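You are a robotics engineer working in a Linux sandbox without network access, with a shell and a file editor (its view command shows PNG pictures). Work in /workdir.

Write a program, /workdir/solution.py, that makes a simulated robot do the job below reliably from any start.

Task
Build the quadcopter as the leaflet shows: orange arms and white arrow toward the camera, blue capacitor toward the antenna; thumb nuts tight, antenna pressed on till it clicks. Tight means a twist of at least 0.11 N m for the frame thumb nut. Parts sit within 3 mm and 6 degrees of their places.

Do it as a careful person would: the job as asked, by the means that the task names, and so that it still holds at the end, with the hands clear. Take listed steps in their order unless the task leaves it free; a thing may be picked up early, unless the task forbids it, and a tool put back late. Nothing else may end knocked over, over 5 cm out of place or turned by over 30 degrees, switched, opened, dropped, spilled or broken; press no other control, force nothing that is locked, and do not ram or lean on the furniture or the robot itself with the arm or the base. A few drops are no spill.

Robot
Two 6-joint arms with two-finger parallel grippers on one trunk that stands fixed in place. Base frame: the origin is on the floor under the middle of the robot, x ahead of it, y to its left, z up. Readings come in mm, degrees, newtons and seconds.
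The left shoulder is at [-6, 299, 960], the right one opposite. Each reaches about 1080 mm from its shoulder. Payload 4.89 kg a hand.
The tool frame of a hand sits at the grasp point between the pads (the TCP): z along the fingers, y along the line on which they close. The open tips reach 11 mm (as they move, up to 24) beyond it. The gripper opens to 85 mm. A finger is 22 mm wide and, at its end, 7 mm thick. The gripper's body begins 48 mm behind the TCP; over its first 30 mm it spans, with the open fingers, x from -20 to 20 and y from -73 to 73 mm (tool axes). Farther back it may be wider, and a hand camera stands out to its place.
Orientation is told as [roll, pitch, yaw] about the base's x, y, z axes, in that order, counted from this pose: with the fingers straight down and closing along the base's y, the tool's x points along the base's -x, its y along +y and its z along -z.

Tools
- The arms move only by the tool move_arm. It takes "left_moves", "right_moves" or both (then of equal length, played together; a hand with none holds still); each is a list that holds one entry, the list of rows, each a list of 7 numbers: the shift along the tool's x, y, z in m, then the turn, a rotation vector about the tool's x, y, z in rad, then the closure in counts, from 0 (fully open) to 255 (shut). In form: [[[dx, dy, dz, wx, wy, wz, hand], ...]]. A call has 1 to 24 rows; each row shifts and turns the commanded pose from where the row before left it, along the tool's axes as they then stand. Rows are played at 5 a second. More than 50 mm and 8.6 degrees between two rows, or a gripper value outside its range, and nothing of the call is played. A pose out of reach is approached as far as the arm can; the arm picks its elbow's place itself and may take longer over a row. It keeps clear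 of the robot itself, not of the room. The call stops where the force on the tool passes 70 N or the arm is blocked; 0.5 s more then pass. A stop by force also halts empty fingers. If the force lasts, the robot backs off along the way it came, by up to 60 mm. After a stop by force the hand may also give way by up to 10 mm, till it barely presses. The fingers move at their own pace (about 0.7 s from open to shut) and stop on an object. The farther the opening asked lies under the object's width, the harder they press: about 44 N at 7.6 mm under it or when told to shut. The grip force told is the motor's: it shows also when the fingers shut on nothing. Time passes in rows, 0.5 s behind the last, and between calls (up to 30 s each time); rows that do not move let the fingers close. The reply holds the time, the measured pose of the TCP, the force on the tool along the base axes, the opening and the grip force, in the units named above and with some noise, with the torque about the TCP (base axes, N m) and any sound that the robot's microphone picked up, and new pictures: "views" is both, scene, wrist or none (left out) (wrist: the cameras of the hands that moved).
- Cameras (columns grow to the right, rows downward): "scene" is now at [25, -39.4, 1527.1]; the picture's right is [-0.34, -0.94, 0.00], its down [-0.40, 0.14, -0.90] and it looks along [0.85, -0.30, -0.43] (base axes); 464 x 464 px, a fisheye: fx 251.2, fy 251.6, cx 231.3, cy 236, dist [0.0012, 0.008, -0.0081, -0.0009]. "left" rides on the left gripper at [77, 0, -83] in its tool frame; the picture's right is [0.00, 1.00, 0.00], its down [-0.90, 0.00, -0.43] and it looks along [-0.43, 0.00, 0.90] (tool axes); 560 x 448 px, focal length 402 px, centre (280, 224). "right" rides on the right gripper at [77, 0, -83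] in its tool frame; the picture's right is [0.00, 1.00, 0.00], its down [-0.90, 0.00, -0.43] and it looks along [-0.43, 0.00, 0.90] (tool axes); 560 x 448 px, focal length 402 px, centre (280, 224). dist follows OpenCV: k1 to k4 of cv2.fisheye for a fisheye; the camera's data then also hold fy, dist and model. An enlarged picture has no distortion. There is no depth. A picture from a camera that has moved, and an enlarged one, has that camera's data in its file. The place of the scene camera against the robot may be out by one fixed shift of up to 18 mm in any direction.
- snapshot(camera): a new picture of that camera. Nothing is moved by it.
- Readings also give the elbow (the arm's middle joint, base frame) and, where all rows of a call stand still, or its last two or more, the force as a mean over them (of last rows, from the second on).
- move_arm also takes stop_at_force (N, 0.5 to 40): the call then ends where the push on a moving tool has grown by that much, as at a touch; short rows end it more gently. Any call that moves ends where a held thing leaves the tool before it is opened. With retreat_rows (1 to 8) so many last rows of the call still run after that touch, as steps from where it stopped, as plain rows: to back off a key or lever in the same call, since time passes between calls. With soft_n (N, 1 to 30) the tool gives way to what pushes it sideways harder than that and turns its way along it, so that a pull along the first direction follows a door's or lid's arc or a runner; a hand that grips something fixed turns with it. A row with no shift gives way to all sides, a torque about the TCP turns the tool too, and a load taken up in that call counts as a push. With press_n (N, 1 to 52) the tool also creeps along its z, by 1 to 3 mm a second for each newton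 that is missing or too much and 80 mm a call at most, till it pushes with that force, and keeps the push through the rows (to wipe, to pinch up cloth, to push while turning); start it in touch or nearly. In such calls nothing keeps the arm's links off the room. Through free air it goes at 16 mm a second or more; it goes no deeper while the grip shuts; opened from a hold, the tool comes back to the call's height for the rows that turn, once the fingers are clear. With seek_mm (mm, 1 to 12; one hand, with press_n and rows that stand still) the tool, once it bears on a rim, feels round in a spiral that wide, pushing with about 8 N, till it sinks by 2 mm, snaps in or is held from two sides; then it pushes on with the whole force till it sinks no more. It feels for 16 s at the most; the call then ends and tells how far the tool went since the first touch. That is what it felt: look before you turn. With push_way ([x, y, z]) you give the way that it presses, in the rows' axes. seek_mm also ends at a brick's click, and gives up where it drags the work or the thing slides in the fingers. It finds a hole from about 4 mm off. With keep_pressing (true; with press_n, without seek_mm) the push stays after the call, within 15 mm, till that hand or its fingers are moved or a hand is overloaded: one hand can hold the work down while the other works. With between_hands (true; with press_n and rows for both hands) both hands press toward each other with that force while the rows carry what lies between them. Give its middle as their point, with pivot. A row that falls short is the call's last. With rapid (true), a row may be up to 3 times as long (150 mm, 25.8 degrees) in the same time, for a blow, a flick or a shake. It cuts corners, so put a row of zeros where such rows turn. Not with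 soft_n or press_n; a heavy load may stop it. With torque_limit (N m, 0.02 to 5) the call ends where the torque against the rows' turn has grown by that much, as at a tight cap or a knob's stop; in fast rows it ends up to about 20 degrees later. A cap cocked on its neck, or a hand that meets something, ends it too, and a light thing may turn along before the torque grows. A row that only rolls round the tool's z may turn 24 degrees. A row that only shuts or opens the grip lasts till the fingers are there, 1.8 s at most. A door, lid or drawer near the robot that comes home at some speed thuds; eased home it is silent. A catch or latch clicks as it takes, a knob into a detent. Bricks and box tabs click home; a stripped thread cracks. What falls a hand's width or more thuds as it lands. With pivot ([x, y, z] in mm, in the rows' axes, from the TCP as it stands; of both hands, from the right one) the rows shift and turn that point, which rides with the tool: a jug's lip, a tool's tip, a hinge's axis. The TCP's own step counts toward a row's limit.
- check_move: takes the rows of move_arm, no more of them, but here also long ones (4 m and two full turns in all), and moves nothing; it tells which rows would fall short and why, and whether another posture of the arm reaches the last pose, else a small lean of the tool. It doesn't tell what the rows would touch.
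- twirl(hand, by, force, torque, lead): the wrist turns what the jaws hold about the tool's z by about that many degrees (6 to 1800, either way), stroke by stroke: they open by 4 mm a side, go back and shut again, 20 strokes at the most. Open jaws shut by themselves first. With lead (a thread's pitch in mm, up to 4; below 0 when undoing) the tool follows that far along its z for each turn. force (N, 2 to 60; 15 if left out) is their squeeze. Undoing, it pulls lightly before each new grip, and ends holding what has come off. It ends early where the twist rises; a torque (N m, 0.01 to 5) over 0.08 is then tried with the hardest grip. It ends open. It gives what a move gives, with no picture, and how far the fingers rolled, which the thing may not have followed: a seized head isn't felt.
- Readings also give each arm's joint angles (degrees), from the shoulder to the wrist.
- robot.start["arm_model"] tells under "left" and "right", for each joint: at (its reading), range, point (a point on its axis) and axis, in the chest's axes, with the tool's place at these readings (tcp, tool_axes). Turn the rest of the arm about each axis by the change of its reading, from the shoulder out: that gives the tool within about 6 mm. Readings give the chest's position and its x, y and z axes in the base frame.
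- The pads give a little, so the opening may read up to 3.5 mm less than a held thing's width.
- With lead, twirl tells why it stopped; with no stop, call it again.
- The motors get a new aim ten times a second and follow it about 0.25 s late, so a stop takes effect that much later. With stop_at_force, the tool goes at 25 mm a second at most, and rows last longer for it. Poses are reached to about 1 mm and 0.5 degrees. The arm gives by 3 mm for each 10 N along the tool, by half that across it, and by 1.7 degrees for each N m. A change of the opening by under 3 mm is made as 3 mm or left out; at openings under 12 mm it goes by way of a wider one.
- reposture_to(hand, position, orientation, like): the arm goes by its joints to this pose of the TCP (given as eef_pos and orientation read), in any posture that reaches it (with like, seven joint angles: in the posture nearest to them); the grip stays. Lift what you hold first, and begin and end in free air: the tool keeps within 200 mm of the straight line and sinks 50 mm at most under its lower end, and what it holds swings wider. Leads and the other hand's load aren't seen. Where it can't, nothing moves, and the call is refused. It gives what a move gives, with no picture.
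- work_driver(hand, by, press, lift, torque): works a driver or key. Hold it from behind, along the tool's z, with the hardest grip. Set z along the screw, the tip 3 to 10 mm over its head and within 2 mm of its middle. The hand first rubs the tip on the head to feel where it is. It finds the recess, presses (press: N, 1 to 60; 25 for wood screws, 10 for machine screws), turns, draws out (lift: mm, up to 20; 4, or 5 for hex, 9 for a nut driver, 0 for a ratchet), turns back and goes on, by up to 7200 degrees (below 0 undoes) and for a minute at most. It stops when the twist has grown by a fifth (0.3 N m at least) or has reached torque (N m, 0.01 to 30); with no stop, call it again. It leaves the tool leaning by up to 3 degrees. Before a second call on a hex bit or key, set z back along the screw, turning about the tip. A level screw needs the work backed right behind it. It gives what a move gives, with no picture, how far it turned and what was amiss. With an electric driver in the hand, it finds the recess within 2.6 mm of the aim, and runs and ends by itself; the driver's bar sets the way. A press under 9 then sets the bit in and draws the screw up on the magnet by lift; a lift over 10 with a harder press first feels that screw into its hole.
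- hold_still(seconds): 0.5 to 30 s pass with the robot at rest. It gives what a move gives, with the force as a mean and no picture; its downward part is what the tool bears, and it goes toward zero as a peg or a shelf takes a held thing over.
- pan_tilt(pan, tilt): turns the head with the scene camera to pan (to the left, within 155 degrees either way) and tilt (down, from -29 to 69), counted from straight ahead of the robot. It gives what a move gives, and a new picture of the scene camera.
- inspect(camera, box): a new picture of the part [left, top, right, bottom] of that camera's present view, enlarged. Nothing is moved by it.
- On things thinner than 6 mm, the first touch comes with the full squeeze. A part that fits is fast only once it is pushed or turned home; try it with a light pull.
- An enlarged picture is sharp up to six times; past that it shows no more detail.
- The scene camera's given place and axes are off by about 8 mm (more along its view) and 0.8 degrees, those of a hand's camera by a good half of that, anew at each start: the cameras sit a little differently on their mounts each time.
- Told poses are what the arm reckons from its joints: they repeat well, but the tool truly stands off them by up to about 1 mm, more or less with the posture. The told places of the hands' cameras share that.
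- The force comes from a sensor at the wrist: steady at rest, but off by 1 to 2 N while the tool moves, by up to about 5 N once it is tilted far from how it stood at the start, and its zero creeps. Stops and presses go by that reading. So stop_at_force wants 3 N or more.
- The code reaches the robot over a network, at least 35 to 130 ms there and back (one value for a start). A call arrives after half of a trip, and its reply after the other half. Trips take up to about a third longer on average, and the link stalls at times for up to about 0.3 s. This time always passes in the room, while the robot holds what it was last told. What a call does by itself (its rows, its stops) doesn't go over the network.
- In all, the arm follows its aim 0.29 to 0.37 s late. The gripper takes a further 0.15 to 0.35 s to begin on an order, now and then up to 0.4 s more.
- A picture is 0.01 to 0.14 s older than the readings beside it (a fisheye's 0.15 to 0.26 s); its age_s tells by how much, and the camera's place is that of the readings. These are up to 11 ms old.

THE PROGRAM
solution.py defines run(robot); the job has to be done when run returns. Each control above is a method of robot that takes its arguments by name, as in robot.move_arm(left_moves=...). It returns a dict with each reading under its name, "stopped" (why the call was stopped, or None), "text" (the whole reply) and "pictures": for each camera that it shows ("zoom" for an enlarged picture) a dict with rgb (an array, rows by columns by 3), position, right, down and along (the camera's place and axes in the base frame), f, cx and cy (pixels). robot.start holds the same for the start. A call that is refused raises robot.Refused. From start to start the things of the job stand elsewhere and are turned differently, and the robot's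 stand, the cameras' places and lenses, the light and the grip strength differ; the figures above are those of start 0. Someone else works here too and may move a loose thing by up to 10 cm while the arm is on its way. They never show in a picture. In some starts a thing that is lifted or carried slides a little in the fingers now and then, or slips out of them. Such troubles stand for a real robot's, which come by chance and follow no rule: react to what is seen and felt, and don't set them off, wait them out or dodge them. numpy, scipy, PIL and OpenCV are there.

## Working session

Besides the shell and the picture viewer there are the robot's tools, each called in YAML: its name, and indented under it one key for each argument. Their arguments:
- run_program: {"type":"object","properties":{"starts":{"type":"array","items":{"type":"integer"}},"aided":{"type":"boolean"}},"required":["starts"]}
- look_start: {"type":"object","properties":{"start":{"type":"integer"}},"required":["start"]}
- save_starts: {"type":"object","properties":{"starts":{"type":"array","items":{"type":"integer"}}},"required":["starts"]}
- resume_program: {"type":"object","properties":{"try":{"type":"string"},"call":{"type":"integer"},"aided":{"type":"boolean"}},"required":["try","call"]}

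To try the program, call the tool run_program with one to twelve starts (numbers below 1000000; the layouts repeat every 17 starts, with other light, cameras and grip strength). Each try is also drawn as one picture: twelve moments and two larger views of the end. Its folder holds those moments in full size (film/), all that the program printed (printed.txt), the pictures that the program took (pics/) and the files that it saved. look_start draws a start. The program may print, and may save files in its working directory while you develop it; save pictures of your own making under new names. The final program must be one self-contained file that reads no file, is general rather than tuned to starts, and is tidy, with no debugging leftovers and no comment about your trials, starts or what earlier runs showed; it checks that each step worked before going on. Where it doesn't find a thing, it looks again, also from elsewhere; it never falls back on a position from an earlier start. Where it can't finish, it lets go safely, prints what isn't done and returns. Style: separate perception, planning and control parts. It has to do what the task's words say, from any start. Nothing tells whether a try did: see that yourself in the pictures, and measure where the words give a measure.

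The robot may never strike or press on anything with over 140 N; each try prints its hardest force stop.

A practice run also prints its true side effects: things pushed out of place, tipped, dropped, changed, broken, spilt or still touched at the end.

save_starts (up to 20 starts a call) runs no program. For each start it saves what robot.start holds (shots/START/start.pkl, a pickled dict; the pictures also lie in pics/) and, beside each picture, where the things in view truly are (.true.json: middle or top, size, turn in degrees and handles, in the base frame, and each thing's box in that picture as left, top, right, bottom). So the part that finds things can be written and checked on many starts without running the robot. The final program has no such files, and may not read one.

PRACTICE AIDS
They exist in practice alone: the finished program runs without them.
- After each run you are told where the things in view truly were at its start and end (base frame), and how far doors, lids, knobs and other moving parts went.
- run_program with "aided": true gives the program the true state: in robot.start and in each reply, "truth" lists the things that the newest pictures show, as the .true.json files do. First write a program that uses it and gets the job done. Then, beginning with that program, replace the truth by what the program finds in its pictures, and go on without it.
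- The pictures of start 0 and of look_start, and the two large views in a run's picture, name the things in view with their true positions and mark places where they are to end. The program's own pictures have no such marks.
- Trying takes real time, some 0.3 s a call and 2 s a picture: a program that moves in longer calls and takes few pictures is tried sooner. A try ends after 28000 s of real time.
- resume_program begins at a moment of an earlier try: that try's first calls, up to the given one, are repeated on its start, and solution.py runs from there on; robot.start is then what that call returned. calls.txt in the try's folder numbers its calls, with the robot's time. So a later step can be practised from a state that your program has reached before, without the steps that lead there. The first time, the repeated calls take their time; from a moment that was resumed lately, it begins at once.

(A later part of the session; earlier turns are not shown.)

```bash
cd /workdir && cat src/c_vision.py src/cc_finding.py
```

```text
# ======================================================================================================
# Perception
# ======================================================================================================

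# How the surfaces look once the camera's colour cast is taken out; the first shade is the usual one.
SHADES = {
    "mat": [(78, 118, 97), (42, 68, 55)],
    "tray": [(178, 170, 150), (110, 104, 90)],
    "black": [(46, 46, 45), (26, 25, 24), (68, 68, 67)],
    "grey": [(135, 137, 138)],
    "white": [(232, 234, 228)],
    "steel": [(190, 190, 186), (150, 152, 148)],
    "orange": [(215, 115, 57), (145, 80, 44)],
    "teal": [(50, 145, 146), (48, 112, 113)],
    "red": [(165, 42, 35), (125, 32, 24), (82, 36, 28), (205, 55, 45), (135, 62, 52)],
    "crimson": [(168, 54, 72), (108, 42, 52), (215, 75, 100), (170, 116, 124)],
    "gold": [(170, 132, 42), (120, 95, 42), (235, 205, 92), (245, 240, 180)],
    "yellow": [(190, 158, 62)],
    "purple": [(113, 78, 162), (80, 55, 120)],
    "blue": [(56, 75, 124), (53, 62, 92), (108, 118, 160)],
    "green": [(52, 91, 63)],
}
ALIKE = [{"gold", "yellow"}, {"mat", "green"}, {"white", "steel", "grey"}]
COLOUR_AXES = np.array([[1 / 3, 1 / 3, 1 / 3], [1, -1, 0], [0.5, 0.5, -1]]) * [[0.6], [1], [1]]


def tone(rgb):
    """Brightness and two colour opponents; their differences do not depend on exposure or colour cast."""
    return np.log(np.asarray(rgb, np.float32) + 12) @ COLOUR_AXES.T.astype(np.float32)


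def colour_step(inside, outside):
    """The direction in which the tone changes on passing from the outside colour (the mat, if there is none) to
    the inside one. Brightness counts for little, since shadows and gloss change it too."""
    if "bore" in (inside, outside):
        return np.array([-1.0 if inside == "bore" else 1.0, 0, 0])
    return unit((tone(SHADES[inside][0]) - tone(SHADES[outside or "mat"][0])) * (0.15, 1, 1))


PICTURE = np.array([560.0, 448.0])
FOCAL = 401.5
CAMERA_TILT = 25.5
CAMERA_MOUNT = shift(76.7, 0, -82.9) @ turn("y", -CAMERA_TILT) @ turn("z", 90)


@dataclass
class Eye:
    """What has been learnt about a hand's camera: how it sits on its mount, and its colour cast."""
    error: np.ndarray = field(default_factory=lambda: np.eye(4))
    gains: np.ndarray = field(default_factory=lambda: np.ones(3))


class View:
    """A picture, the place of the camera that took it, and the hand as it stood in the way."""

    def __init__(self, picture, eye, hand):
        left, _, right = np.linalg.svd(np.stack([picture[k] for k in ("right", "down", "along")], 1))
        self.told = pose(picture["position"], left @ right)
        self.eye = eye
        self.error = np.eye(4)      # of the arm in this posture
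        self.focal = float(picture["f"])
        self.centre = np.array([picture["cx"], picture["cy"]]) - 0.5
        self.raw = picture["rgb"]
        self.size = np.array(self.raw.shape[1::-1])
        self.hand = hand

    @cached_property
    def rgb(self):
        return cv2.GaussianBlur(self.raw.astype(np.float32) * np.float32(self.eye.gains), (0, 0), 0.7)

    @property
    def pose(self):
        return self.told @ self.eye.error @ self.error

    def project(self, points):
        local = place(inverse(self.pose), points)
        return self.centre + self.focal * local[..., :2] / np.maximum(local[..., 2:], 1.0)

    def rays(self, pixels):
        local = np.concatenate([(pixels - self.centre) / self.focal, np.ones(pixels.shape[:-1] + (1,))], -1)
        return unit(local) @ self.pose[:3, :3].T

    def on_plane(self, pixels, z):
        rays = self.rays(pixels)
        return self.pose[:3, 3] + rays * (z - self.pose[2, 3]) / np.minimum(rays[..., 2:], -1e-3)

    def holds(self, pixels, border=0):
        return ((pixels >= border) & (pixels <= self.size - 1 - border)).all(-1)

    def faces(self, body):
        """Whether any of the body lies within the picture."""
        return bool(self.holds(self.project(place(body.pose, body.shape.rough_skin))).any())

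    def cast(self, pixels, bodies):
        """For each pixel: the range of what is met first, and its piece (None where nothing is)."""
        rays = self.rays(pixels)
        nearest, met = np.full(len(rays), np.inf), np.full(len(rays), None, object)
        for body in bodies:
            origin, local = place(inverse(body.pose), self.pose[:3, 3]), rays @ body.pose[:3, :3]
            if not body.crossed_by(origin, local):
                continue
            for piece in body.pieces:
                reach = piece.entry(origin, local)
                closer = reach < nearest
                nearest[closer], met[closer] = reach[closer], piece
        return nearest, met

    def hand_mask(self, margin):
        mask = np.zeros(self.rgb.shape[:2], np.uint8)
        for piece in self.hand.pieces:
            corners = np.clip(self.project(place(self.hand.pose, piece.vertices)), -2e4, 2e4)
            cv2.fillConvexPoly(mask, cv2.convexHull(corners.astype(np.int32)), 1)
        return cv2.dilate(mask, np.ones((2 * margin + 1,) * 2, np.uint8)) > 0


@dataclass
class Contour:
    """Points of a body's colour edges as one view should show them."""
    points: np.ndarray      # in the body's frame
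    normals: np.ndarray     # in the picture, pointing out of the piece
    steps: np.ndarray       # the change of tone to expect
    weights: np.ndarray


def rims(piece, frame, view):
    """The closed lines that may show as edges: each with the sense of its outward normal, and whether it is
    the crease between a plate's lit top and its darker side."""
    pixels = view.project(place(frame, piece.vertices)).astype(np.float32)
    yield piece.vertices[cv2.convexHull(pixels, returnPoints=False).ravel()], 1, False
    if piece.holes:
        yield piece.vertices[piece.vertices[:, 2] == piece.high[2]], 1, True
    for hole in piece.holes:
        yield at_height(hole, piece.low[2]), -1, False
        yield at_height(hole, piece.high[2]), -1, False
        yield at_height(hole, piece.high[2]), -1, True


def expected_contour(view, body, others=(), spacing=5.0):
    """Walks round each piece and keeps the stretches that are in plain sight and part two colours."""
    points, normals, owners, creases = [], [], [], []
    for piece in (piece for piece in body.pieces if piece.traced):
        for line, sense, crease in rims(piece, body.pose, view):
            line = np.vstack([line, line[:1]])
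            pixels = view.project(place(body.pose, line))
            sides = np.diff(pixels, axis=0)
            run = np.r_[0, np.cumsum(np.linalg.norm(sides, axis=1) + 1e-9)]
            count = int(np.clip(run[-1] / spacing, 8, 1500))
            marks = (np.arange(count) + 0.5) * run[-1] / count
            side = np.searchsorted(run, marks) - 1
            share = (marks - run[side]) / (run[side + 1] - run[side])
            area = (pixels[:-1, 0] * sides[:, 1] - pixels[:-1, 1] * sides[:, 0]).sum()
            points.append(line[side] + share[:, None] * (line[side + 1] - line[side]))
            normals.append(unit(sides[side, ::-1] * (1, -1)) * np.sign(area) * sense)
            owners += [piece] * count
            creases += [crease] * count
    pixels = view.project(place(body.pose, np.vstack(points)))
    shown = view.holds(pixels, 4)
    points, normals, pixels = np.vstack(points)[shown], np.vstack(normals)[shown], pixels[shown]
    owners, creases = np.array(owners, object)[shown], np.array(creases)[shown]
    ranges = np.linalg.norm(place(body.pose, points) - view.pose[:3, 3], axis=1)
    probes = np.vstack([pixels + step * normals for step in (-0.6, 0.6, -2.5, 2.5)])
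    reach, met = (a.reshape(4, -1) for a in view.cast(probes, [body, view.hand, *others]))
    keep, steps = [], []
    for i, piece in enumerate(owners):
        inside, outside, deep_inside, far_outside = (None if m is None else m.colour for m in met[:, i])
        plain = met[0, i] is piece and deep_inside == inside and reach[1, i] > ranges[i] - 0.5
        if plain and creases[i] and met[3, i] is piece:
            keep.append(i)
            steps.append((inside, "bore"))
        elif plain and not creases[i] and not {outside, far_outside} & {inside, "metal", "hand"}:
            keep.append(i)
            steps.append((inside, outside))
    table = {pair: colour_step(*pair) for pair in set(steps)}
    weights = np.minimum(spacing * ranges[keep] / view.focal / 3.0, 1.0)
    return Contour(points[keep], normals[keep], np.array([table[pair] for pair in steps]).reshape(-1, 3), weights)


def find_edges(view, frame, contour, reach):
    """Looks along each normal for the expected change of tone; gives the pixels and which were found."""
    world = place(frame, contour.points)
    pixels = view.project(world)
    scale = view.focal / np.linalg.norm(world - view.pose[:3, 3], axis=1)
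    limit = np.maximum(reach * scale, 2.0)
    span = int(min(limit.max(), 70)) + 4
    offsets = np.arange(-span, span + 1)
    profile = 0
    for aside in (-1.5, 0, 1.5):
        middle = pixels + aside * contour.normals[:, ::-1] * (1, -1)
        grid = (middle[:, None] + offsets[:, None] * contour.normals[:, None]).astype(np.float32)
        profile = profile + cv2.remap(view.rgb, grid, None, cv2.INTER_LINEAR, borderMode=cv2.BORDER_REPLICATE) / 3
    along = np.einsum("nkc,nc->nk", tone(profile), contour.steps)
    contrast = along[:, :-4] - along[:, 4:]
    slope = np.linalg.norm(profile[:, 2:] - profile[:, :-2], axis=2)
    before, here, after, offsets = slope[:, :-2], slope[:, 1:-1], slope[:, 2:], offsets[2:-2]
    valid = (here >= before) & (here > after) & (contrast > 0.07) & (np.abs(offsets) <= limit[:, None])
    merit = valid * np.minimum(contrast, 0.4) * np.exp(-0.7 * (offsets / limit[:, None]) ** 2)
    best = (np.arange(len(merit)), merit.argmax(1))
    bend = np.minimum(before[best] - 2 * here[best] + after[best], -1e-6)
    offset = offsets[best[1]] + np.clip(0.5 * (before[best] - after[best]) / bend, -0.5, 0.5)
    return pixels + offset[:, None] * contour.normals, merit[best] > 0, np.minimum(contrast[best] / 0.25, 1.0)


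def edge_terms(view, frame, contour, targets):
    """Edge misses in mm, how they change with a shift and turn of the body and of the camera, and mm per pixel."""
    world = place(frame, contour.points)
    local = (world - view.pose[:3, 3]) @ view.pose[:3, :3]
    pixel_size = local[:, 2] / view.focal
    misses = ((view.project(world) - targets) * contour.normals).sum(1) * pixel_size
    in_camera = np.c_[contour.normals, -(contour.normals * local[:, :2]).sum(1) / local[:, 2]]
    in_world = in_camera @ view.pose[:3, :3].T
    by_body = np.c_[in_world, np.cross(world - frame[:3, 3], in_world)]
    return misses, by_body, -np.c_[in_camera, np.cross(local, in_camera)], pixel_size


def belief(shifts, turns, axes=np.eye(3), lever=(0, 0, 0)):
    """How firmly a pose is held to its guess, from the doubt in mm along and in degrees about these axes.
    The shifts are those of the point that lies at lever from the pose's origin."""
    frame = np.block([[np.eye(3), np.zeros((3, 3))], [np.cross(np.eye(3), lever), np.eye(3)]])
    frame = frame @ np.kron(np.eye(2), axes[:3, :3])
    return frame @ np.diag(np.r_[np.broadcast_to(shifts, 3), np.radians(np.broadcast_to(turns, 3))] ** -2.0) @ frame.T


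MOUNT_BELIEF = belief((3, 3, 7), 0.5)
POSTURE_BELIEF = belief(0.3, 0.07)
SWELL = 0.4     # pixels


def departure(frame, guess):
    return np.r_[frame[:3, 3] - guess[:3, 3], to_vector(frame[:3, :3] @ guess[:3, :3].T)]


@dataclass
class Fit:
    pose: np.ndarray
    support: float      # the share of the expected edges that lie where they should
    length: float       # how much edge that is, in mm


def fit_bodies(bodies, views, beliefs, reaches, others=(), calibrate=False):
    """Moves the bodies till their edges match the views. Blur and bevels make things look a little fatter or
    thinner, so each body's swell is fitted as well. With calibrate, so are the errors of the camera's mount and
    of the arm in each view."""
    guesses, frames, swells = [body.pose for body in bodies], [body.pose for body in bodies], np.zeros(len(bodies))
    cameras = [views[0].eye, *views] if calibrate else []
    beliefs = [*beliefs, MOUNT_BELIEF, *[POSTURE_BELIEF] * len(views)][:len(bodies) + len(cameras)]
    prior = block_diag(*beliefs, np.eye(len(bodies)) / SWELL ** 2)
    for reach in reaches:
        matches = []
        for (v, view), (k, body) in itertools.product(enumerate(views), enumerate(bodies)):
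            rest = [other.at(frame) for other, frame in zip(bodies, frames) if other is not body]
            contour = expected_contour(view, body.at(frames[k]), [*rest, *others], 5.0 if reach < 1.5 else 8.0)
            if len(contour.points):
                matches.append((v, k, contour, *find_edges(view, frames[k], contour, reach)))
        for narrowing in (0.6, 0.4, 0.3, 0.2, 0.2):
            drift = [*map(departure, frames, guesses), *(departure(camera.error, np.eye(4)) for camera in cameras)]
            normal, pull = prior.copy(), prior @ np.r_[np.ravel(drift), swells]
            agreed, expected = np.zeros(len(bodies)), np.full(len(bodies), 1e-6)
            for v, k, contour, targets, found, clarity in matches:
                misses, by_body, by_camera, pixel_size = edge_terms(views[v], frames[k], contour, targets)
                misses += swells[k] * pixel_size
                noise = np.hypot(0.12, 0.4 * pixel_size)
                weight = found * clarity * contour.weights / (1 + (misses / np.maximum(narrowing * reach, noise)) ** 2)
                by_pose = np.zeros((len(misses), len(beliefs), 6))
                by_pose[:, k] = by_body
                if calibrate:
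                    by_pose[:, len(bodies)] = by_pose[:, len(bodies) + 1 + v] = by_camera
                jacobian = np.c_[by_pose.reshape(len(misses), -1), np.outer(pixel_size, np.eye(len(bodies))[k])]
                normal += jacobian.T @ (jacobian * (weight / noise ** 2)[:, None])
                pull += jacobian.T @ (weight / noise ** 2 * misses)
                agreed[k] += contour.weights[found & (np.abs(misses) < 2.5 * noise)].sum()
                expected[k] += contour.weights.sum()
            step = -np.linalg.solve(normal, pull)
            steps, swells = step[:-len(bodies)].reshape(-1, 6), swells + step[-len(bodies):]
            frames = [pose(f[:3, 3] + s[:3], from_vector(s[3:]) @ f[:3, :3]) for f, s in zip(frames, steps)]
            for camera, s in zip(cameras, steps[len(bodies):]):
                camera.error = camera.error @ pose(s[:3], from_vector(s[3:]))
    DEV['swell'] = swells  #dev
    return [Fit(f, a / e, 3 * a) for f, a, e in zip(frames, agreed, expected)]


def fit_body(body, views, firmness, reaches, others=()):
    return fit_bodies([body], views, [firmness], reaches, others)[0]


COLOURS = [*SHADES, "metal", "bore"]
REDDISH = ("red", "crimson", "orange")          # in the shade, one may pass for another
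BLANK, UNTOLD = 255, COLOURS.index("green")     # in a sketch: nothing, and what cannot be told from the mat


def colour_chances(rgb):
    """For each colour and pixel, the chance that the pixel shows that colour."""
    tones = tone(rgb) / np.float32((0.17, 0.11, 0.13))
    weights = []
    for shades in SHADES.values():
        gaps = [((tones - centre) ** 2).sum(-1) for centre in tone(shades) / np.float32((0.17, 0.11, 0.13))]
        weights.append((1 + np.min(gaps, 0) / 4) ** -4)
    own = dict(zip(SHADES, weights / (np.sum(weights, 0) + 1e-3)))
    chances = {name: sum(own[n] for n in next((group for group in ALIKE if name in group), [name])) for name in own}
    chances["red"], chances["crimson"] = own["red"] + own["crimson"] / 2, own["crimson"] + own["red"] / 2
    return chances | dict.fromkeys(("metal", "bore"), 1 - chances["mat"] - chances["tray"])


def evenly_exposed(rgb):
    """The picture, brightened or darkened till the mat and the trays have their usual shades."""
    sample = rgb[::6, ::6]
    chances = colour_chances(sample)
    ratios = np.concatenate([sample[chances[name] > 0.8][:, 1] / SHADES[name][0][1] for name in ("mat", "tray")])
    return rgb / np.float32(np.percentile(ratios, 60)) if len(ratios) > 200 else rgb


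def colour_gains(pictures):
    """The factors that take a camera's colour cast out, from the green of the mat in its pictures."""
    rgb = np.vstack([picture[::4, ::4].reshape(-1, 3) for picture in pictures]).astype(float)
    green = (rgb[:, 1] > 1.15 * rgb[:, 0]) & (rgb[:, 1] > rgb[:, 2]) & (rgb[:, 1] > 50)
    if green.sum() < 200:
        raise Trouble("the bench's mat is not in sight")
    gains = SHADES["mat"][0] / np.median(rgb[green], 0)
    return gains / gains[1]


@dataclass
class Match:
    """How well a body explains a view, in shares of the body's area."""
    pose: np.ndarray
    area: float = 0.0       # in square mm
    in_sight: float = 0.0
    agreement: float = 0.0  # what has the body's colours
    bare: float = 0.0       # what shows the bare bench instead
    gain: float = 0.0       # the agreement that no known part accounts for, less what is bare
    key: float = 0.0        # the agreement within the pieces of its key colour

    @property
    def merit(self):
        return self.gain * self.area ** 0.75

    @property
    def present(self):
        return self.agreement - self.bare > 0.35 * self.in_sight

    @property
    def convincing(self):
        return self.in_sight > 0.5 and self.agreement - self.bare > 0.25 and self.gain > 0.15 and self.key > 0.3


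class Sight:
    """A view sorted into colours at about a pixel per mm, and how much of it the known things explain."""

    def __init__(self, view, outline=None):
        self.view = view
        middle = view.on_plane(view.size / 2, TABLE_Z)
        self.scale = float(np.clip(np.linalg.norm(middle - view.pose[:3, 3]) / view.focal / 0.7, 0.1, 1))
        rgb = cv2.resize(view.rgb, None, fx=self.scale, fy=self.scale, interpolation=cv2.INTER_AREA)
        self.chances = colour_chances(evenly_exposed(rgb))
        self.clear = cv2.resize(np.float32(~view.hand_mask(3)), rgb.shape[1::-1], interpolation=cv2.INTER_NEAREST)
        if outline is not None:
            pixels = np.stack(np.meshgrid(*map(np.arange, rgb.shape[1::-1])), -1)
            self.clear *= inset(outline, view.on_plane(self.to_view(pixels), TABLE_Z)) > 1
        self.bare = self.chances["mat"] + self.chances["tray"]
        self.open = self.clear.copy()      # what no known part explains
        self.found_patches = {}

    def to_view(self, pixels):
        return (pixels + 0.5) / self.scale - 0.5

    def project(self, points):
        return (self.view.project(points) + 0.5) * self.scale - 0.5

    def pixels_per_mm(self, point):
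        return self.scale * self.view.focal / np.linalg.norm(point - self.view.pose[:3, 3], axis=-1)

    def sketch(self, body):
        """The body's colours as the view should show them, and the pixel of that picture's top left corner."""
        world = body.vertices()
        pixels = np.clip(self.project(world), -300, np.array(self.clear.shape[::-1]) + 300)
        corner = np.floor(pixels.min(0)).astype(int)
        canvas = np.full((np.ceil(pixels.max(0)).astype(int) - corner + 1)[::-1], BLANK, np.uint8)
        points = np.int32((pixels - corner) * 8)
        starts = np.cumsum([0] + [len(piece.vertices) for piece in body.pieces])
        for k in np.argsort(np.maximum.reduceat(world[:, 2], starts[:-1]), kind="stable"):
            piece = body.pieces[k]
            rim = cv2.convexHull(points[starts[k]:starts[k + 1]])
            cv2.fillConvexPoly(canvas, rim, COLOURS.index(piece.colour), shift=3)
            for hole in piece.holes:
                if np.ptp(hole, axis=0).min() > 8:
                    rim = self.project(place(body.pose, at_height(hole, piece.high[2])))
                    cv2.fillConvexPoly(canvas, np.int32((rim - corner) * 8), BLANK, shift=3)
        return canvas, corner

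    def claim(self, body):
        """Counts the body as known."""
        self.found_patches = {}
        canvas, corner = self.sketch(body)
        canvas = cut_out(canvas, -corner, self.clear.shape, BLANK)
        for number in np.unique(canvas[canvas != BLANK]):
            area = cv2.dilate(np.uint8(canvas == number), np.ones((3, 3), np.uint8)) > 0
            colours = REDDISH if COLOURS[number] in REDDISH else [COLOURS[number]]
            self.open[area] *= np.clip(1 - 1.5 * sum(self.chances[colour][area] for colour in colours), 0, 1)

    def blank_out(self, body):
        canvas, corner = self.sketch(body)
        area = np.uint8(cut_out(canvas, -corner, self.clear.shape, BLANK) != BLANK)
        self.clear *= cv2.dilate(area, np.ones((7, 7), np.uint8)) == 0
        self.open *= self.clear

    def match(self, body, reach=0.0):
        """The best match for the body when it is shifted along the bench by up to reach."""
        canvas, corner = self.sketch(body)
        span = int(reach * self.pixels_per_mm(body.centre))
        corner, size = corner - span, np.add(canvas.shape, 2 * span)
        clear, unexplained, bare = (cut_out(image, corner, size) for image in (self.clear, self.open, self.bare))
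        stencils = {COLOURS[n]: np.float32(canvas == n) for n in np.unique(canvas) if n not in (BLANK, UNTOLD)}
        if not stencils:
            return Match(body.pose)
        chances = {name: cut_out(self.chances[name], corner, size) for name in stencils}
        gains = sum(cv2.matchTemplate(chances[name] * unexplained - bare * clear, stencil, cv2.TM_CCORR)
                    for name, stencil in stencils.items())
        row, column = np.unravel_index(np.argmax(gains), gains.shape)
        window = np.s_[row:row + canvas.shape[0], column:column + canvas.shape[1]]
        whole = sum(stencils.values())
        area, seen = whole.sum(), clear[window] * whole
        shares = {name: (chances[name][window] * stencil * seen).sum() for name, stencil in stencils.items()}
        key = getattr(body.shape, "key_colour", None)
        pixel = self.to_view(self.project(body.centre) + (column - span, row - span))
        moved = shift(*(self.view.on_plane(pixel, body.centre[2]) - body.centre)) @ body.pose
        return Match(moved, area / self.pixels_per_mm(body.centre) ** 2, seen.sum() / area, sum(shares.values()) / area,
                     (bare[window] * seen).sum() / area, gains[row, column] / area,
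                     shares[key] / stencils[key].sum() if key in shares else 0.0)

    def best_match(self, shape, poses, reach, step):
        """The best match near any of the poses, whose headings lie that step apart."""
        matches = sorted((self.match(Body(shape, frame), reach) for frame in poses), key=lambda match: -match.merit)[:4]
        while step > 2:
            step /= 2
            matches = [max(match, *(self.match(Body(shape, spun(match.pose, shape.centre, angle)), 3)
                                    for angle in (step, -step)), key=lambda match: match.merit) for match in matches]
        return max(matches, key=lambda match: match.merit)

    def patches(self, kind):
        """The pixels in the middles of the unexplained patches that have the kind's key colour."""
        colour = kind.key_colour
        if colour not in self.found_patches:
            mask = np.uint8(self.chances[colour] * self.open > 0.5)
            if colour == "black":
                mask = cv2.morphologyEx(mask, cv2.MORPH_OPEN, np.ones((5, 5), np.uint8))
            _, _, stats, middles = cv2.connectedComponentsWithStats(mask)
            middles = self.to_view(middles[1:])
            areas = stats[1:, cv2.CC_STAT_AREA] / self.pixels_per_mm(self.view.on_plane(middles, TABLE_Z)) ** 2
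            self.found_patches[colour] = middles, areas
        middles, areas = self.found_patches[colour]
        return [tuple(middle) for middle in middles[areas > 15 + 0.05 * np.prod((kind.key.high - kind.key.low)[:2])]]


def cut_out(image, corner, size, fill=0):
    """The part of the image with this top left corner (column, row) and size (rows, columns)."""
    result = np.full(size, fill, image.dtype)
    low, high = np.maximum(corner[::-1], 0), np.minimum(corner[::-1] + size, image.shape)
    if (high > low).all():
        (top, left), (bottom, right) = low - corner[::-1], high - corner[::-1]
        result[top:bottom, left:right] = image[low[0]:high[0], low[1]:high[1]]
    return result


def inset(outline, points):
    """How far the points lie inside an outline, given as lines that have it on their negative side."""
    return -(np.asarray(points)[..., :2] @ outline[:, :2].T + outline[:, 2]).max(-1)
```

```bash
cd /workdir && cat src/ce_fixtures.py src/d_bench.py
```

```text
class Mosaic:
    """The mat and the pale things on it as several views show them, on a plan of the bench."""

    CELL = 2.0

    def __init__(self, views):
        self.grid = np.moveaxis(np.mgrid[400:1400:self.CELL, -1100:600:self.CELL], 0, -1)
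        points = np.dstack([self.grid, np.full(self.grid.shape[:2], TABLE_Z + 3)])
        total = 0
        for view in views:
            sight = Sight(view)
            layers = np.dstack([sight.chances["mat"], sight.chances["tray"] + sight.chances["white"],
                                np.ones_like(sight.clear)]) * sight.clear[..., None]
            total = total + cv2.remap(layers, np.float32(sight.project(points)), None, cv2.INTER_LINEAR)
        self.mat, self.pale = np.moveaxis(total[..., :2] / np.maximum(total[..., 2:], 0.5), -1, 0)

    def outline(self):
        """The mat's edge, as lines that have it on their negative side."""
        green = ndimage.binary_opening(self.mat > 0.5, np.ones((7, 7)))
        corners = cv2.convexHull(np.float32(self.grid[green]))
        return ConvexHull(cv2.approxPolyDP(corners, 3, True)[:, 0]).equations

    def tray(self, kind, side):
        """The tray in the left (1) or right (-1) part of the bench: a pale oblong with the mat round it."""
        offsets = np.moveaxis(np.mgrid[-100:101, -100:101], 0, -1) * self.CELL
        middle = np.average(self.grid[..., 1], weights=self.mat)
        best = (0.0, None)
        for angle in np.arange(-30, 30, 1.5):
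            depth = (kind.high[:2] - np.abs(offsets @ turn("z", angle)[:2, :2])).min(-1)
            stencil = np.float32(np.sign(depth) * (np.abs(depth) < 16))
            scores = cv2.filter2D(self.pale - self.mat, -1, stencil / np.abs(stencil).sum(), borderType=0)
            scores[side * (self.grid[..., 1] - middle) < 0] = 0
            if scores.max() > best[0]:
                best = scores.max(), shift(*self.grid.reshape(-1, 2)[scores.argmax()], TABLE_Z) @ turn("z", angle)
        if best[0] < 0.35:
            raise Trouble(f"the {kind.name} is not in sight")
        return Body(kind, best[1])

    def leaflet(self, trays):
        """The leaflet, from the straight line along which its pale face rises from the mat."""
        foot = (np.roll(self.mat, 2, 0) > 0.5) & (self.mat < 0.5) & (np.roll(self.pale, -3, 0) > 0.5)
        points = self.grid[foot]
        for tray in trays:
            local = (points - tray.pose[:2, 3]) @ tray.pose[:2, :2]
            points = points[(np.abs(local) > tray.shape.high[:2] + 12).any(1)]
        best = (0, None)
        for angle in np.arange(-30, 30, 0.5) if len(points) else ():
            depths, across = (points @ turn("z", angle)[:2, :2]).T
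            near = np.abs(depths - np.sort(depths)[::5, None]) < 4
            line = near[near.sum(1).argmax()]
            if line.sum() > best[0]:
                middle = np.percentile(across[line], (1, 99)).mean()
                best = line.sum(), turn("z", angle) @ shift(depths[line].mean(), middle, TABLE_Z)
                DEV['ends'] = np.ptp(np.percentile(across[line], (1, 99)))  #dev
        if best[0] < 60:
            raise Trouble("the leaflet is not in sight")
        log("   leaflet", fmt(best[1]), DEV['ends'])  #dev
        return Body(LEAFLET, best[1])


@dataclass(eq=False)
class Part(Body):
    """A part of the kit. Its seat is its pose on the bottom plate, once it has been fitted."""
    seat: np.ndarray = None
    setbacks: int = 0

    @property
    def kind(self):
        return self.shape

    def at(self, new_pose):
        return Part(self.shape, new_pose)

    def near(self, other, margin=0.0):
        """Whether its middle lies within the span of the other part."""
        return np.linalg.norm(self.centre - other.centre) < other.kind.radius + margin


MOTOR_ARMS = (ORANGE_ARM, TEAL_ARM)
GOOD_FIT, FAIR_FIT, ROUGH_FIT = 0.75, 0.5, 0.35     # supports


class Bench:
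    """What is known of the things on the bench."""

    def __init__(self):
        self.outline = None     # of the mat, as lines that have it on their negative side
        self.fixtures = []      # the trays and the leaflet
        self.loose = []
        self.held = []
        self.fitted = []
        self.site = None        # the pose of the drone's bottom plate
        self.drone_shape = None

    def drone(self):
        return Body(self.drone_shape, self.site)

    def bodies(self, but=()):
        return ([self.drone()] if self.fitted else []) + [b for b in self.fixtures + self.loose if b not in but]

    def of_kind(self, *kinds):
        return [part for part in self.loose if part.kind in kinds]

    def count(self):
        return Counter(part.kind for part in self.loose + self.held + self.fitted)

    def missing(self):
        return KIT - self.count()

    def forget(self, kind):
        """Drops the loose parts of this kind and their neighbours, so that they are looked for afresh."""
        parts = self.of_kind(kind)
        self.loose = [other for other in self.loose if not any(part.near(other, 40) for part in parts)]

    def add_to_drone(self, part, seat):
        """From now on the part is seen as one with the bottom plate. Arms have too much play to steer by."""
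        pieces = self.drone_shape.pieces if self.fitted else []
        self.drone_shape = Shape(pieces + [piece.moved(seat, part.kind not in MOTOR_ARMS) for piece in part.pieces])
        self.loose.remove(part)
        self.fitted.append(part)
        part.seat = seat

    def floor(self, points):
        """The height of the mat, or of a tray's floor, under the points."""
        heights = np.full(np.shape(points)[:-1], TABLE_Z)
        for tray in (body for body in self.fixtures if body.shape is not LEAFLET):
            local = (np.asarray(points)[..., :2] - tray.pose[:2, 3]) @ tray.pose[:2, :2]
            heights = np.where((np.abs(local) < tray.shape.high[:2]).all(-1), TABLE_Z + TRAY_FLOOR, heights)
        return heights

    # ---- Finding things by their colours ----

    def map_out(self, views):
        """Starts afresh from views of the whole bench, with the mat, the trays and the leaflet."""
        mosaic = Mosaic(views)
        trays = [mosaic.tray(ARM_TRAY, 1), mosaic.tray(PLATE_TRAY, -1)]
        self.outline, self.fixtures, self.loose = mosaic.outline(), [*trays, mosaic.leaflet(trays)], []
        for tray in trays:
            fit = fit_body(tray, views, belief((4, 4, 0.1), (0.05, 0.05, 2)), (6, 3, 1.5))
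            log("   tray", fmt(tray.pose), fmt(fit.pose), fit.support)  #dev
            tray.pose = fit.pose

    def sight(self, view):
        """A sight of the view in which the leaflet and the things in the hands are left out."""
        sight = Sight(view, self.outline)
        for body in self.held + [body for body in self.fixtures if body.shape is LEAFLET]:
            sight.blank_out(body)
        return sight

    def locate(self, sight, kind, pixel):
        """Matches for a part of this kind that shows its key colour at about this pixel: one for each way in which
        it may rest, the best first."""
        found = []
        for rest in kind.rests:
            key = place(rest, kind.key.centre)
            floor = self.floor(sight.view.on_plane(pixel, TABLE_Z + key[2])) + kind.perch
            spot = shift(*sight.view.on_plane(pixel, floor + key[2]))
            span = 360 // len(kind.turns) if lean(rest) % 180 < 45 else 360
            step = 12 if span > 90 else 0
            poses = [spot @ turn("z", angle) @ shift(*-key) @ rest for angle in range(0, span, step or span)]
            found.append(sight.best_match(kind, poses, np.clip(kind.key.radius, 8, 45), step))
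        return sorted(found, key=lambda match: -match.merit * (1 if lean(match.pose) > 45 else 1.25))

    def discover(self, sights, kinds, known):
        """Finds parts of these kinds in what is not yet explained, the clearest first, as far as the kit has them."""
        found, tried = [], {}
        while True:
            wanted = KIT - Counter(part.kind for part in known + found)
            options = {}
            for sight, kind in itertools.product(sights, (kind for kind in kinds if wanted[kind])):
                for patch in sight.patches(kind):
                    if (sight, kind, patch) not in tried:
                        tried[sight, kind, patch] = self.locate(sight, kind, np.array(patch))[0]
                        m = tried[sight, kind, patch]  #dev
                        log("   cand", sights.index(sight), kind.name, fmt(m.pose), "g", m.gain, "a", m.agreement, "b", m.bare, "k", m.key, "s", m.in_sight, m.merit) if DEV.get('v') else 0  #dev
                    if tried[sight, kind, patch].convincing:
                        options[sight, kind, patch] = tried[sight, kind, patch]
            if not options:
                return found
            sight, kind, _ = best = max(options, key=lambda option: options[option].merit)
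            part = Part(kind, options[best].pose)
            tried[best] = sight.match(part)
            if tried[best].merit > 0.9 * options[best].merit and tried[best].convincing:
                found.append(part)
                for other in (other for other in sights if other.view.faces(part)):
                    other.claim(part.at(other.match(part, 0 if other is sight else 10).pose))
                tried[best] = Match(part.pose)

    def track_drone(self, sights):
        """Looks for the drone all round its site if it is no longer there."""
        match, sight = max(((sight.match(self.drone(), 5), sight) for sight in sights), key=lambda m: m[0].in_sight)
        if match.in_sight > 0.5 and not match.present:
            poses = [spun(self.site, self.drone_shape.centre, angle) for angle in range(0, 360, 10)]
            match = sight.best_match(self.drone_shape, poses, 120, 10)
            log("   drone tracked", fmt(self.site), fmt(match.pose), match)  #dev
            if match.in_sight > 0.5 and match.present:
                self.site = match.pose

    def review(self, views, kinds=tuple(KIT)):
        """Brings the loose parts in line with some views: keeps those that they confirm, drops those that are
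        gone and adds new ones of these kinds."""
        sights = [self.sight(view) for view in views]
        if self.fitted:
            self.track_drone(sights)
            for sight in sights:
                sight.blank_out(self.drone())
        confirmed, doubtful = self.confirm(sights)
        known = self.fitted + self.held + confirmed
        new = self.discover(sights, [kind for kind in kinds if kind in MOTOR_ARMS], known)
        new += self.discover(sights, [kind for kind in kinds if kind not in MOTOR_ARMS], known + new)
        for part, other in itertools.product(list(new), doubtful):
            if part in new and part.kind is other.kind and part.near(other):
                new[new.index(part)], other.pose = other, part.kind.turned_like(part.pose, other.pose)
        self.loose = [part for part in self.loose if part not in new] + new
        for part in new:
            fit = self.measure(part, [view for view in views if view.faces(part)])
            log("   new", part.kind.name, fmt(part.pose), fmt(fit.pose), fit.support, fit.length)  #dev
            part.pose = fit.pose if fit.support > ROUGH_FIT else part.pose
            if part not in doubtful and self.is_phantom(part, fit, doubtful):
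                log("   one too many")  #dev
                self.loose.remove(part)

    def is_phantom(self, part, fit, doubtful):
        """Whether a newly found part is more likely a patch of colour on something else."""
        if self.count()[part.kind] > KIT[part.kind]:
            return fit.support < GOOD_FIT or fit.length < 25 or any(part.near(other) for other in doubtful)
        return fit.length < 20 and any(part.near(other) for other in self.loose if other is not part)

    def confirm(self, sights):
        """Drops the loose parts whose places are bare; gives those that are there and those that are in doubt."""
        confirmed, doubtful = [], []
        for part in list(self.loose):
            seen = {sight: sight.match(part, 4) for sight in sights if sight.view.faces(part)}
            best = max(seen.values(), key=lambda match: match.in_sight, default=Match(part.pose))
            if best.in_sight > 0.3 and not best.present:
                log("   doubtful", part.kind.name, fmt(part.pose), best.in_sight, best.agreement, best.bare)  #dev
                if best.bare > 0.45 * best.in_sight or self.count()[part.kind] > KIT[part.kind]:
                    self.loose.remove(part)
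                else:
                    doubtful.append(part)
                continue
            if best.in_sight > 0.3:
                confirmed.append(part)
            if best.in_sight > 0.8 and distance(best.pose, part.pose) > 2:
                part.pose = best.pose
            for sight, match in seen.items():
                sight.claim(part.at(match.pose))
        return confirmed, doubtful

    # ---- Measuring things by their edges ----

    def resting(self, part):
        """The part as it would rest on the floor under it, and how firmly to believe in that pose."""
        kind = part.kind
        ups = np.array([(rest @ spin)[2, :3] for rest in kind.rests for spin in kind.turns]) @ part.pose[:3, :3].T
        frame = pose(part.centre, aligning(ups[ups[:, 2].argmax()], UP)) @ shift(*-part.centre) @ part.pose
        foot = place(frame, kind.foot or kind.centre)
        firmness = belief((8, 8, 0.2), (0.1, 2 if kind.foot else 0.1, 5), turn("z", heading(frame)), foot - frame[:3, 3])
        return part.at(raised(frame, self.floor(foot) - place(frame, kind.vertices)[:, 2].min())), firmness

    def measure(self, part, views, guess=None):
        """The fit of a loose part: resting on the floor, unless it fits clearly better in another way."""
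        others, body = self.bodies(but=[part]), Part(part.kind, part.pose if guess is None else guess)
        firmness = belief(4, 5, lever=body.centre - body.pose[:3, 3])
        free = fit_body(body, views, firmness, (5, 3, 1.5, 0.8, 0.5), others)
        body, firmness = self.resting(Part(part.kind, free.pose))
        rests = fit_body(body, views, firmness, (2.5, 1.2, 0.6), others)
        log("     measure", part.kind.name, "free", fmt(free.pose), free.support, "rest", fmt(rests.pose), rests.support, rests.length)  #dev
        margin = 0.08 if free.support > GOOD_FIT or part.kind.perch or part.kind.foot else 0.2
        return free if free.support > rests.support + margin else rests

    def identify(self, part, views):
        """Measures the part, and tries the best matches of its colours too, in case it lies another way round."""
        fits, pixel = [self.measure(part, views)], views[0].project(place(part.pose, part.kind.key.centre))
        for rank, match in enumerate(self.locate(self.sight(views[0]), part.kind, pixel)):
            other = part.kind.turned_like(match.pose, fits[0].pose)
            if max(fit.support for fit in fits) < GOOD_FIT or rank == 0 and angle_between(other, fits[0].pose) > 12:
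                fits.append(self.measure(part, views, other))
        return max(fits, key=lambda fit: fit.support * fit.length)

    def measure_drone(self, view):
        """Measures where the drone stands; it is taken to be level."""
        for reaches in ((6, 3, 1.5), (2, 1, 0.5)):
            level = shift(*self.site[:2, 3], TABLE_Z) @ turn("z", heading(self.site))
            fit = fit_body(self.drone().at(level), [view], belief((4, 4, 0.15), (0.05, 0.05, 4)), reaches, self.held)
            self.site = fit.pose if fit.support > FAIR_FIT else self.site
        log(" drone", fmt(fit.pose), fit.support, fit.length)  #dev
        show("drone", [view], [self.drone().at(fit.pose)], self.held)  #dev
        if fit.support <= FAIR_FIT:
            raise Trouble("the drone is not where it was")

    def measure_held(self, part, view):
        """Measures a part in the fingers. If it has slid between them, it is looked for in their plane."""
        tool, others = view.hand.pose, self.bodies()
        tilt = 0.2 if part.kind.round else 1.5
        fit = fit_body(part, [view], belief((0.7, 0.4, 0.4), (0.5, tilt, 0.5), tool), (1.5, 0.8, 0.5), others)
        log(" held", fmte(inverse(tool) @ fit.pose @ inverse(part.pose) @ tool), fit.support, fit.length)  #dev
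        if fit.support < GOOD_FIT:
            pads = tool @ shift(z=15)
            firmness = belief((3, 0.4, 3), (0.5, 6, 0.5), tool, pads[:3, 3] - part.pose[:3, 3])
            slides = [pads @ shift(x, 0, z) @ turn("y", angle) @ inverse(pads)
                      for x, z, angle in itertools.product((-4, 0, 4), (0, 4), (-8, 0, 8))]
            slid = max((fit_body(part.at(slide @ part.pose), [view], firmness, (3, 1.5, 0.8, 0.5), others)
                        for slide in slides), key=lambda option: option.support)
            log("   slid?", fmte(inverse(pads) @ slid.pose @ inverse(part.pose) @ pads), slid.support, slid.length)  #dev
            fit = slid if slid.support > fit.support + 0.12 else fit
        show("held", [view], [part.at(fit.pose)], others)  #dev
        if fit.support < FAIR_FIT:
            raise Trouble(f"the {part.kind.name} does not sit in the fingers as it should")
        part.pose = fit.pose

    def measure_together(self, part, view):
        """Measures the drone and the part above it in one view, so that the camera's errors cancel."""
        beliefs = [belief((0.7, 0.7, 0.15), (0.05, 0.05, 0.5)),
                   belief((0.5, 0.3, 0.3), (0.3, 0.1 if part.kind.round else 0.7, 0.3), view.hand.pose)]
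        drone, held = fit_bodies([self.drone(), part], [view], beliefs, (1.5, 0.8, 0.5))
        log(" hover drone", fmte(inverse(self.site) @ drone.pose), drone.support, drone.length, "part", fmte(inverse(view.hand.pose) @ held.pose @ inverse(part.pose) @ view.hand.pose), held.support, held.length)  #dev
        show("hover", [view], [self.drone().at(drone.pose), part.at(held.pose)])  #dev
        self.site, part.pose = drone.pose, held.pose
        return min(drone.support, held.support)

    def is_seated(self, part, seat, view):
        """Whether the view shows the part all the way down on its pins."""
        beliefs = [belief((1, 1, 0.15), (0.05, 0.05, 1)), belief((1, 1, 2), (0.7, 0.7, 1.5), self.site)]
        drone, fit = fit_bodies([self.drone(), part.at(self.site @ seat)], [view], beliefs, (2.5, 1.2, 0.6))
        log(" seated", part.kind.name, fmte(inverse(drone.pose @ seat) @ fit.pose), fit.support, fit.length, "drone", fmt(drone.pose), drone.support, drone.length)  #dev
        show("seated", [view], [part.at(fit.pose), self.drone().at(drone.pose)])  #dev
        self.site, part.pose = drone.pose if drone.support > FAIR_FIT else self.site, fit.pose
        miss = (fit.pose - self.site @ seat)[:3, 3]
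        return fit.support > FAIR_FIT and np.linalg.norm(miss[:2]) < 2 and miss[2] < 2.5

    def out_of_place(self, views):
        """The parts on the outside of the drone that none of the views shows in their places."""
        sights = [self.sight(view) for view in views]
        parts = [part for part in self.fitted if part.kind in (*MOTOR_ARMS, TOP_PLATE, NUT, ANTENNA)]
        log(" final", [(p.kind.name, [round(float(s.match(p.at(self.site @ p.seat), 2).key), 2) for s in sights]) for p in parts])  #dev
        return [part for part in parts
                if not any(sight.match(part.at(self.site @ part.seat), 2).key > 0.4 for sight in sights)]

    def calibrate(self, part, views):
        """Fits the camera's mount so that all views agree on where a part rests. The last view is the new one."""
        match = self.sight(views[-1]).match(part, 20)
        if not match.present or len(views) > 1 and distance(match.pose, part.pose) > 12:
            raise Trouble(f"the {part.kind.name} is not where it was")
        if len(views) == 1:
            part.pose = match.pose
        body, firmness = self.resting(part)
        fit = fit_bodies([body], views, [firmness], (6, 3, 1.5, 0.7), self.bodies(but=[part]), calibrate=True)[0]
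        log("   calibrate", len(views), distance(match.pose, part.pose), fmt(fit.pose), fit.support, fmte(views[0].eye.error))  #dev
        part.pose = fit.pose
        return fit.support
```

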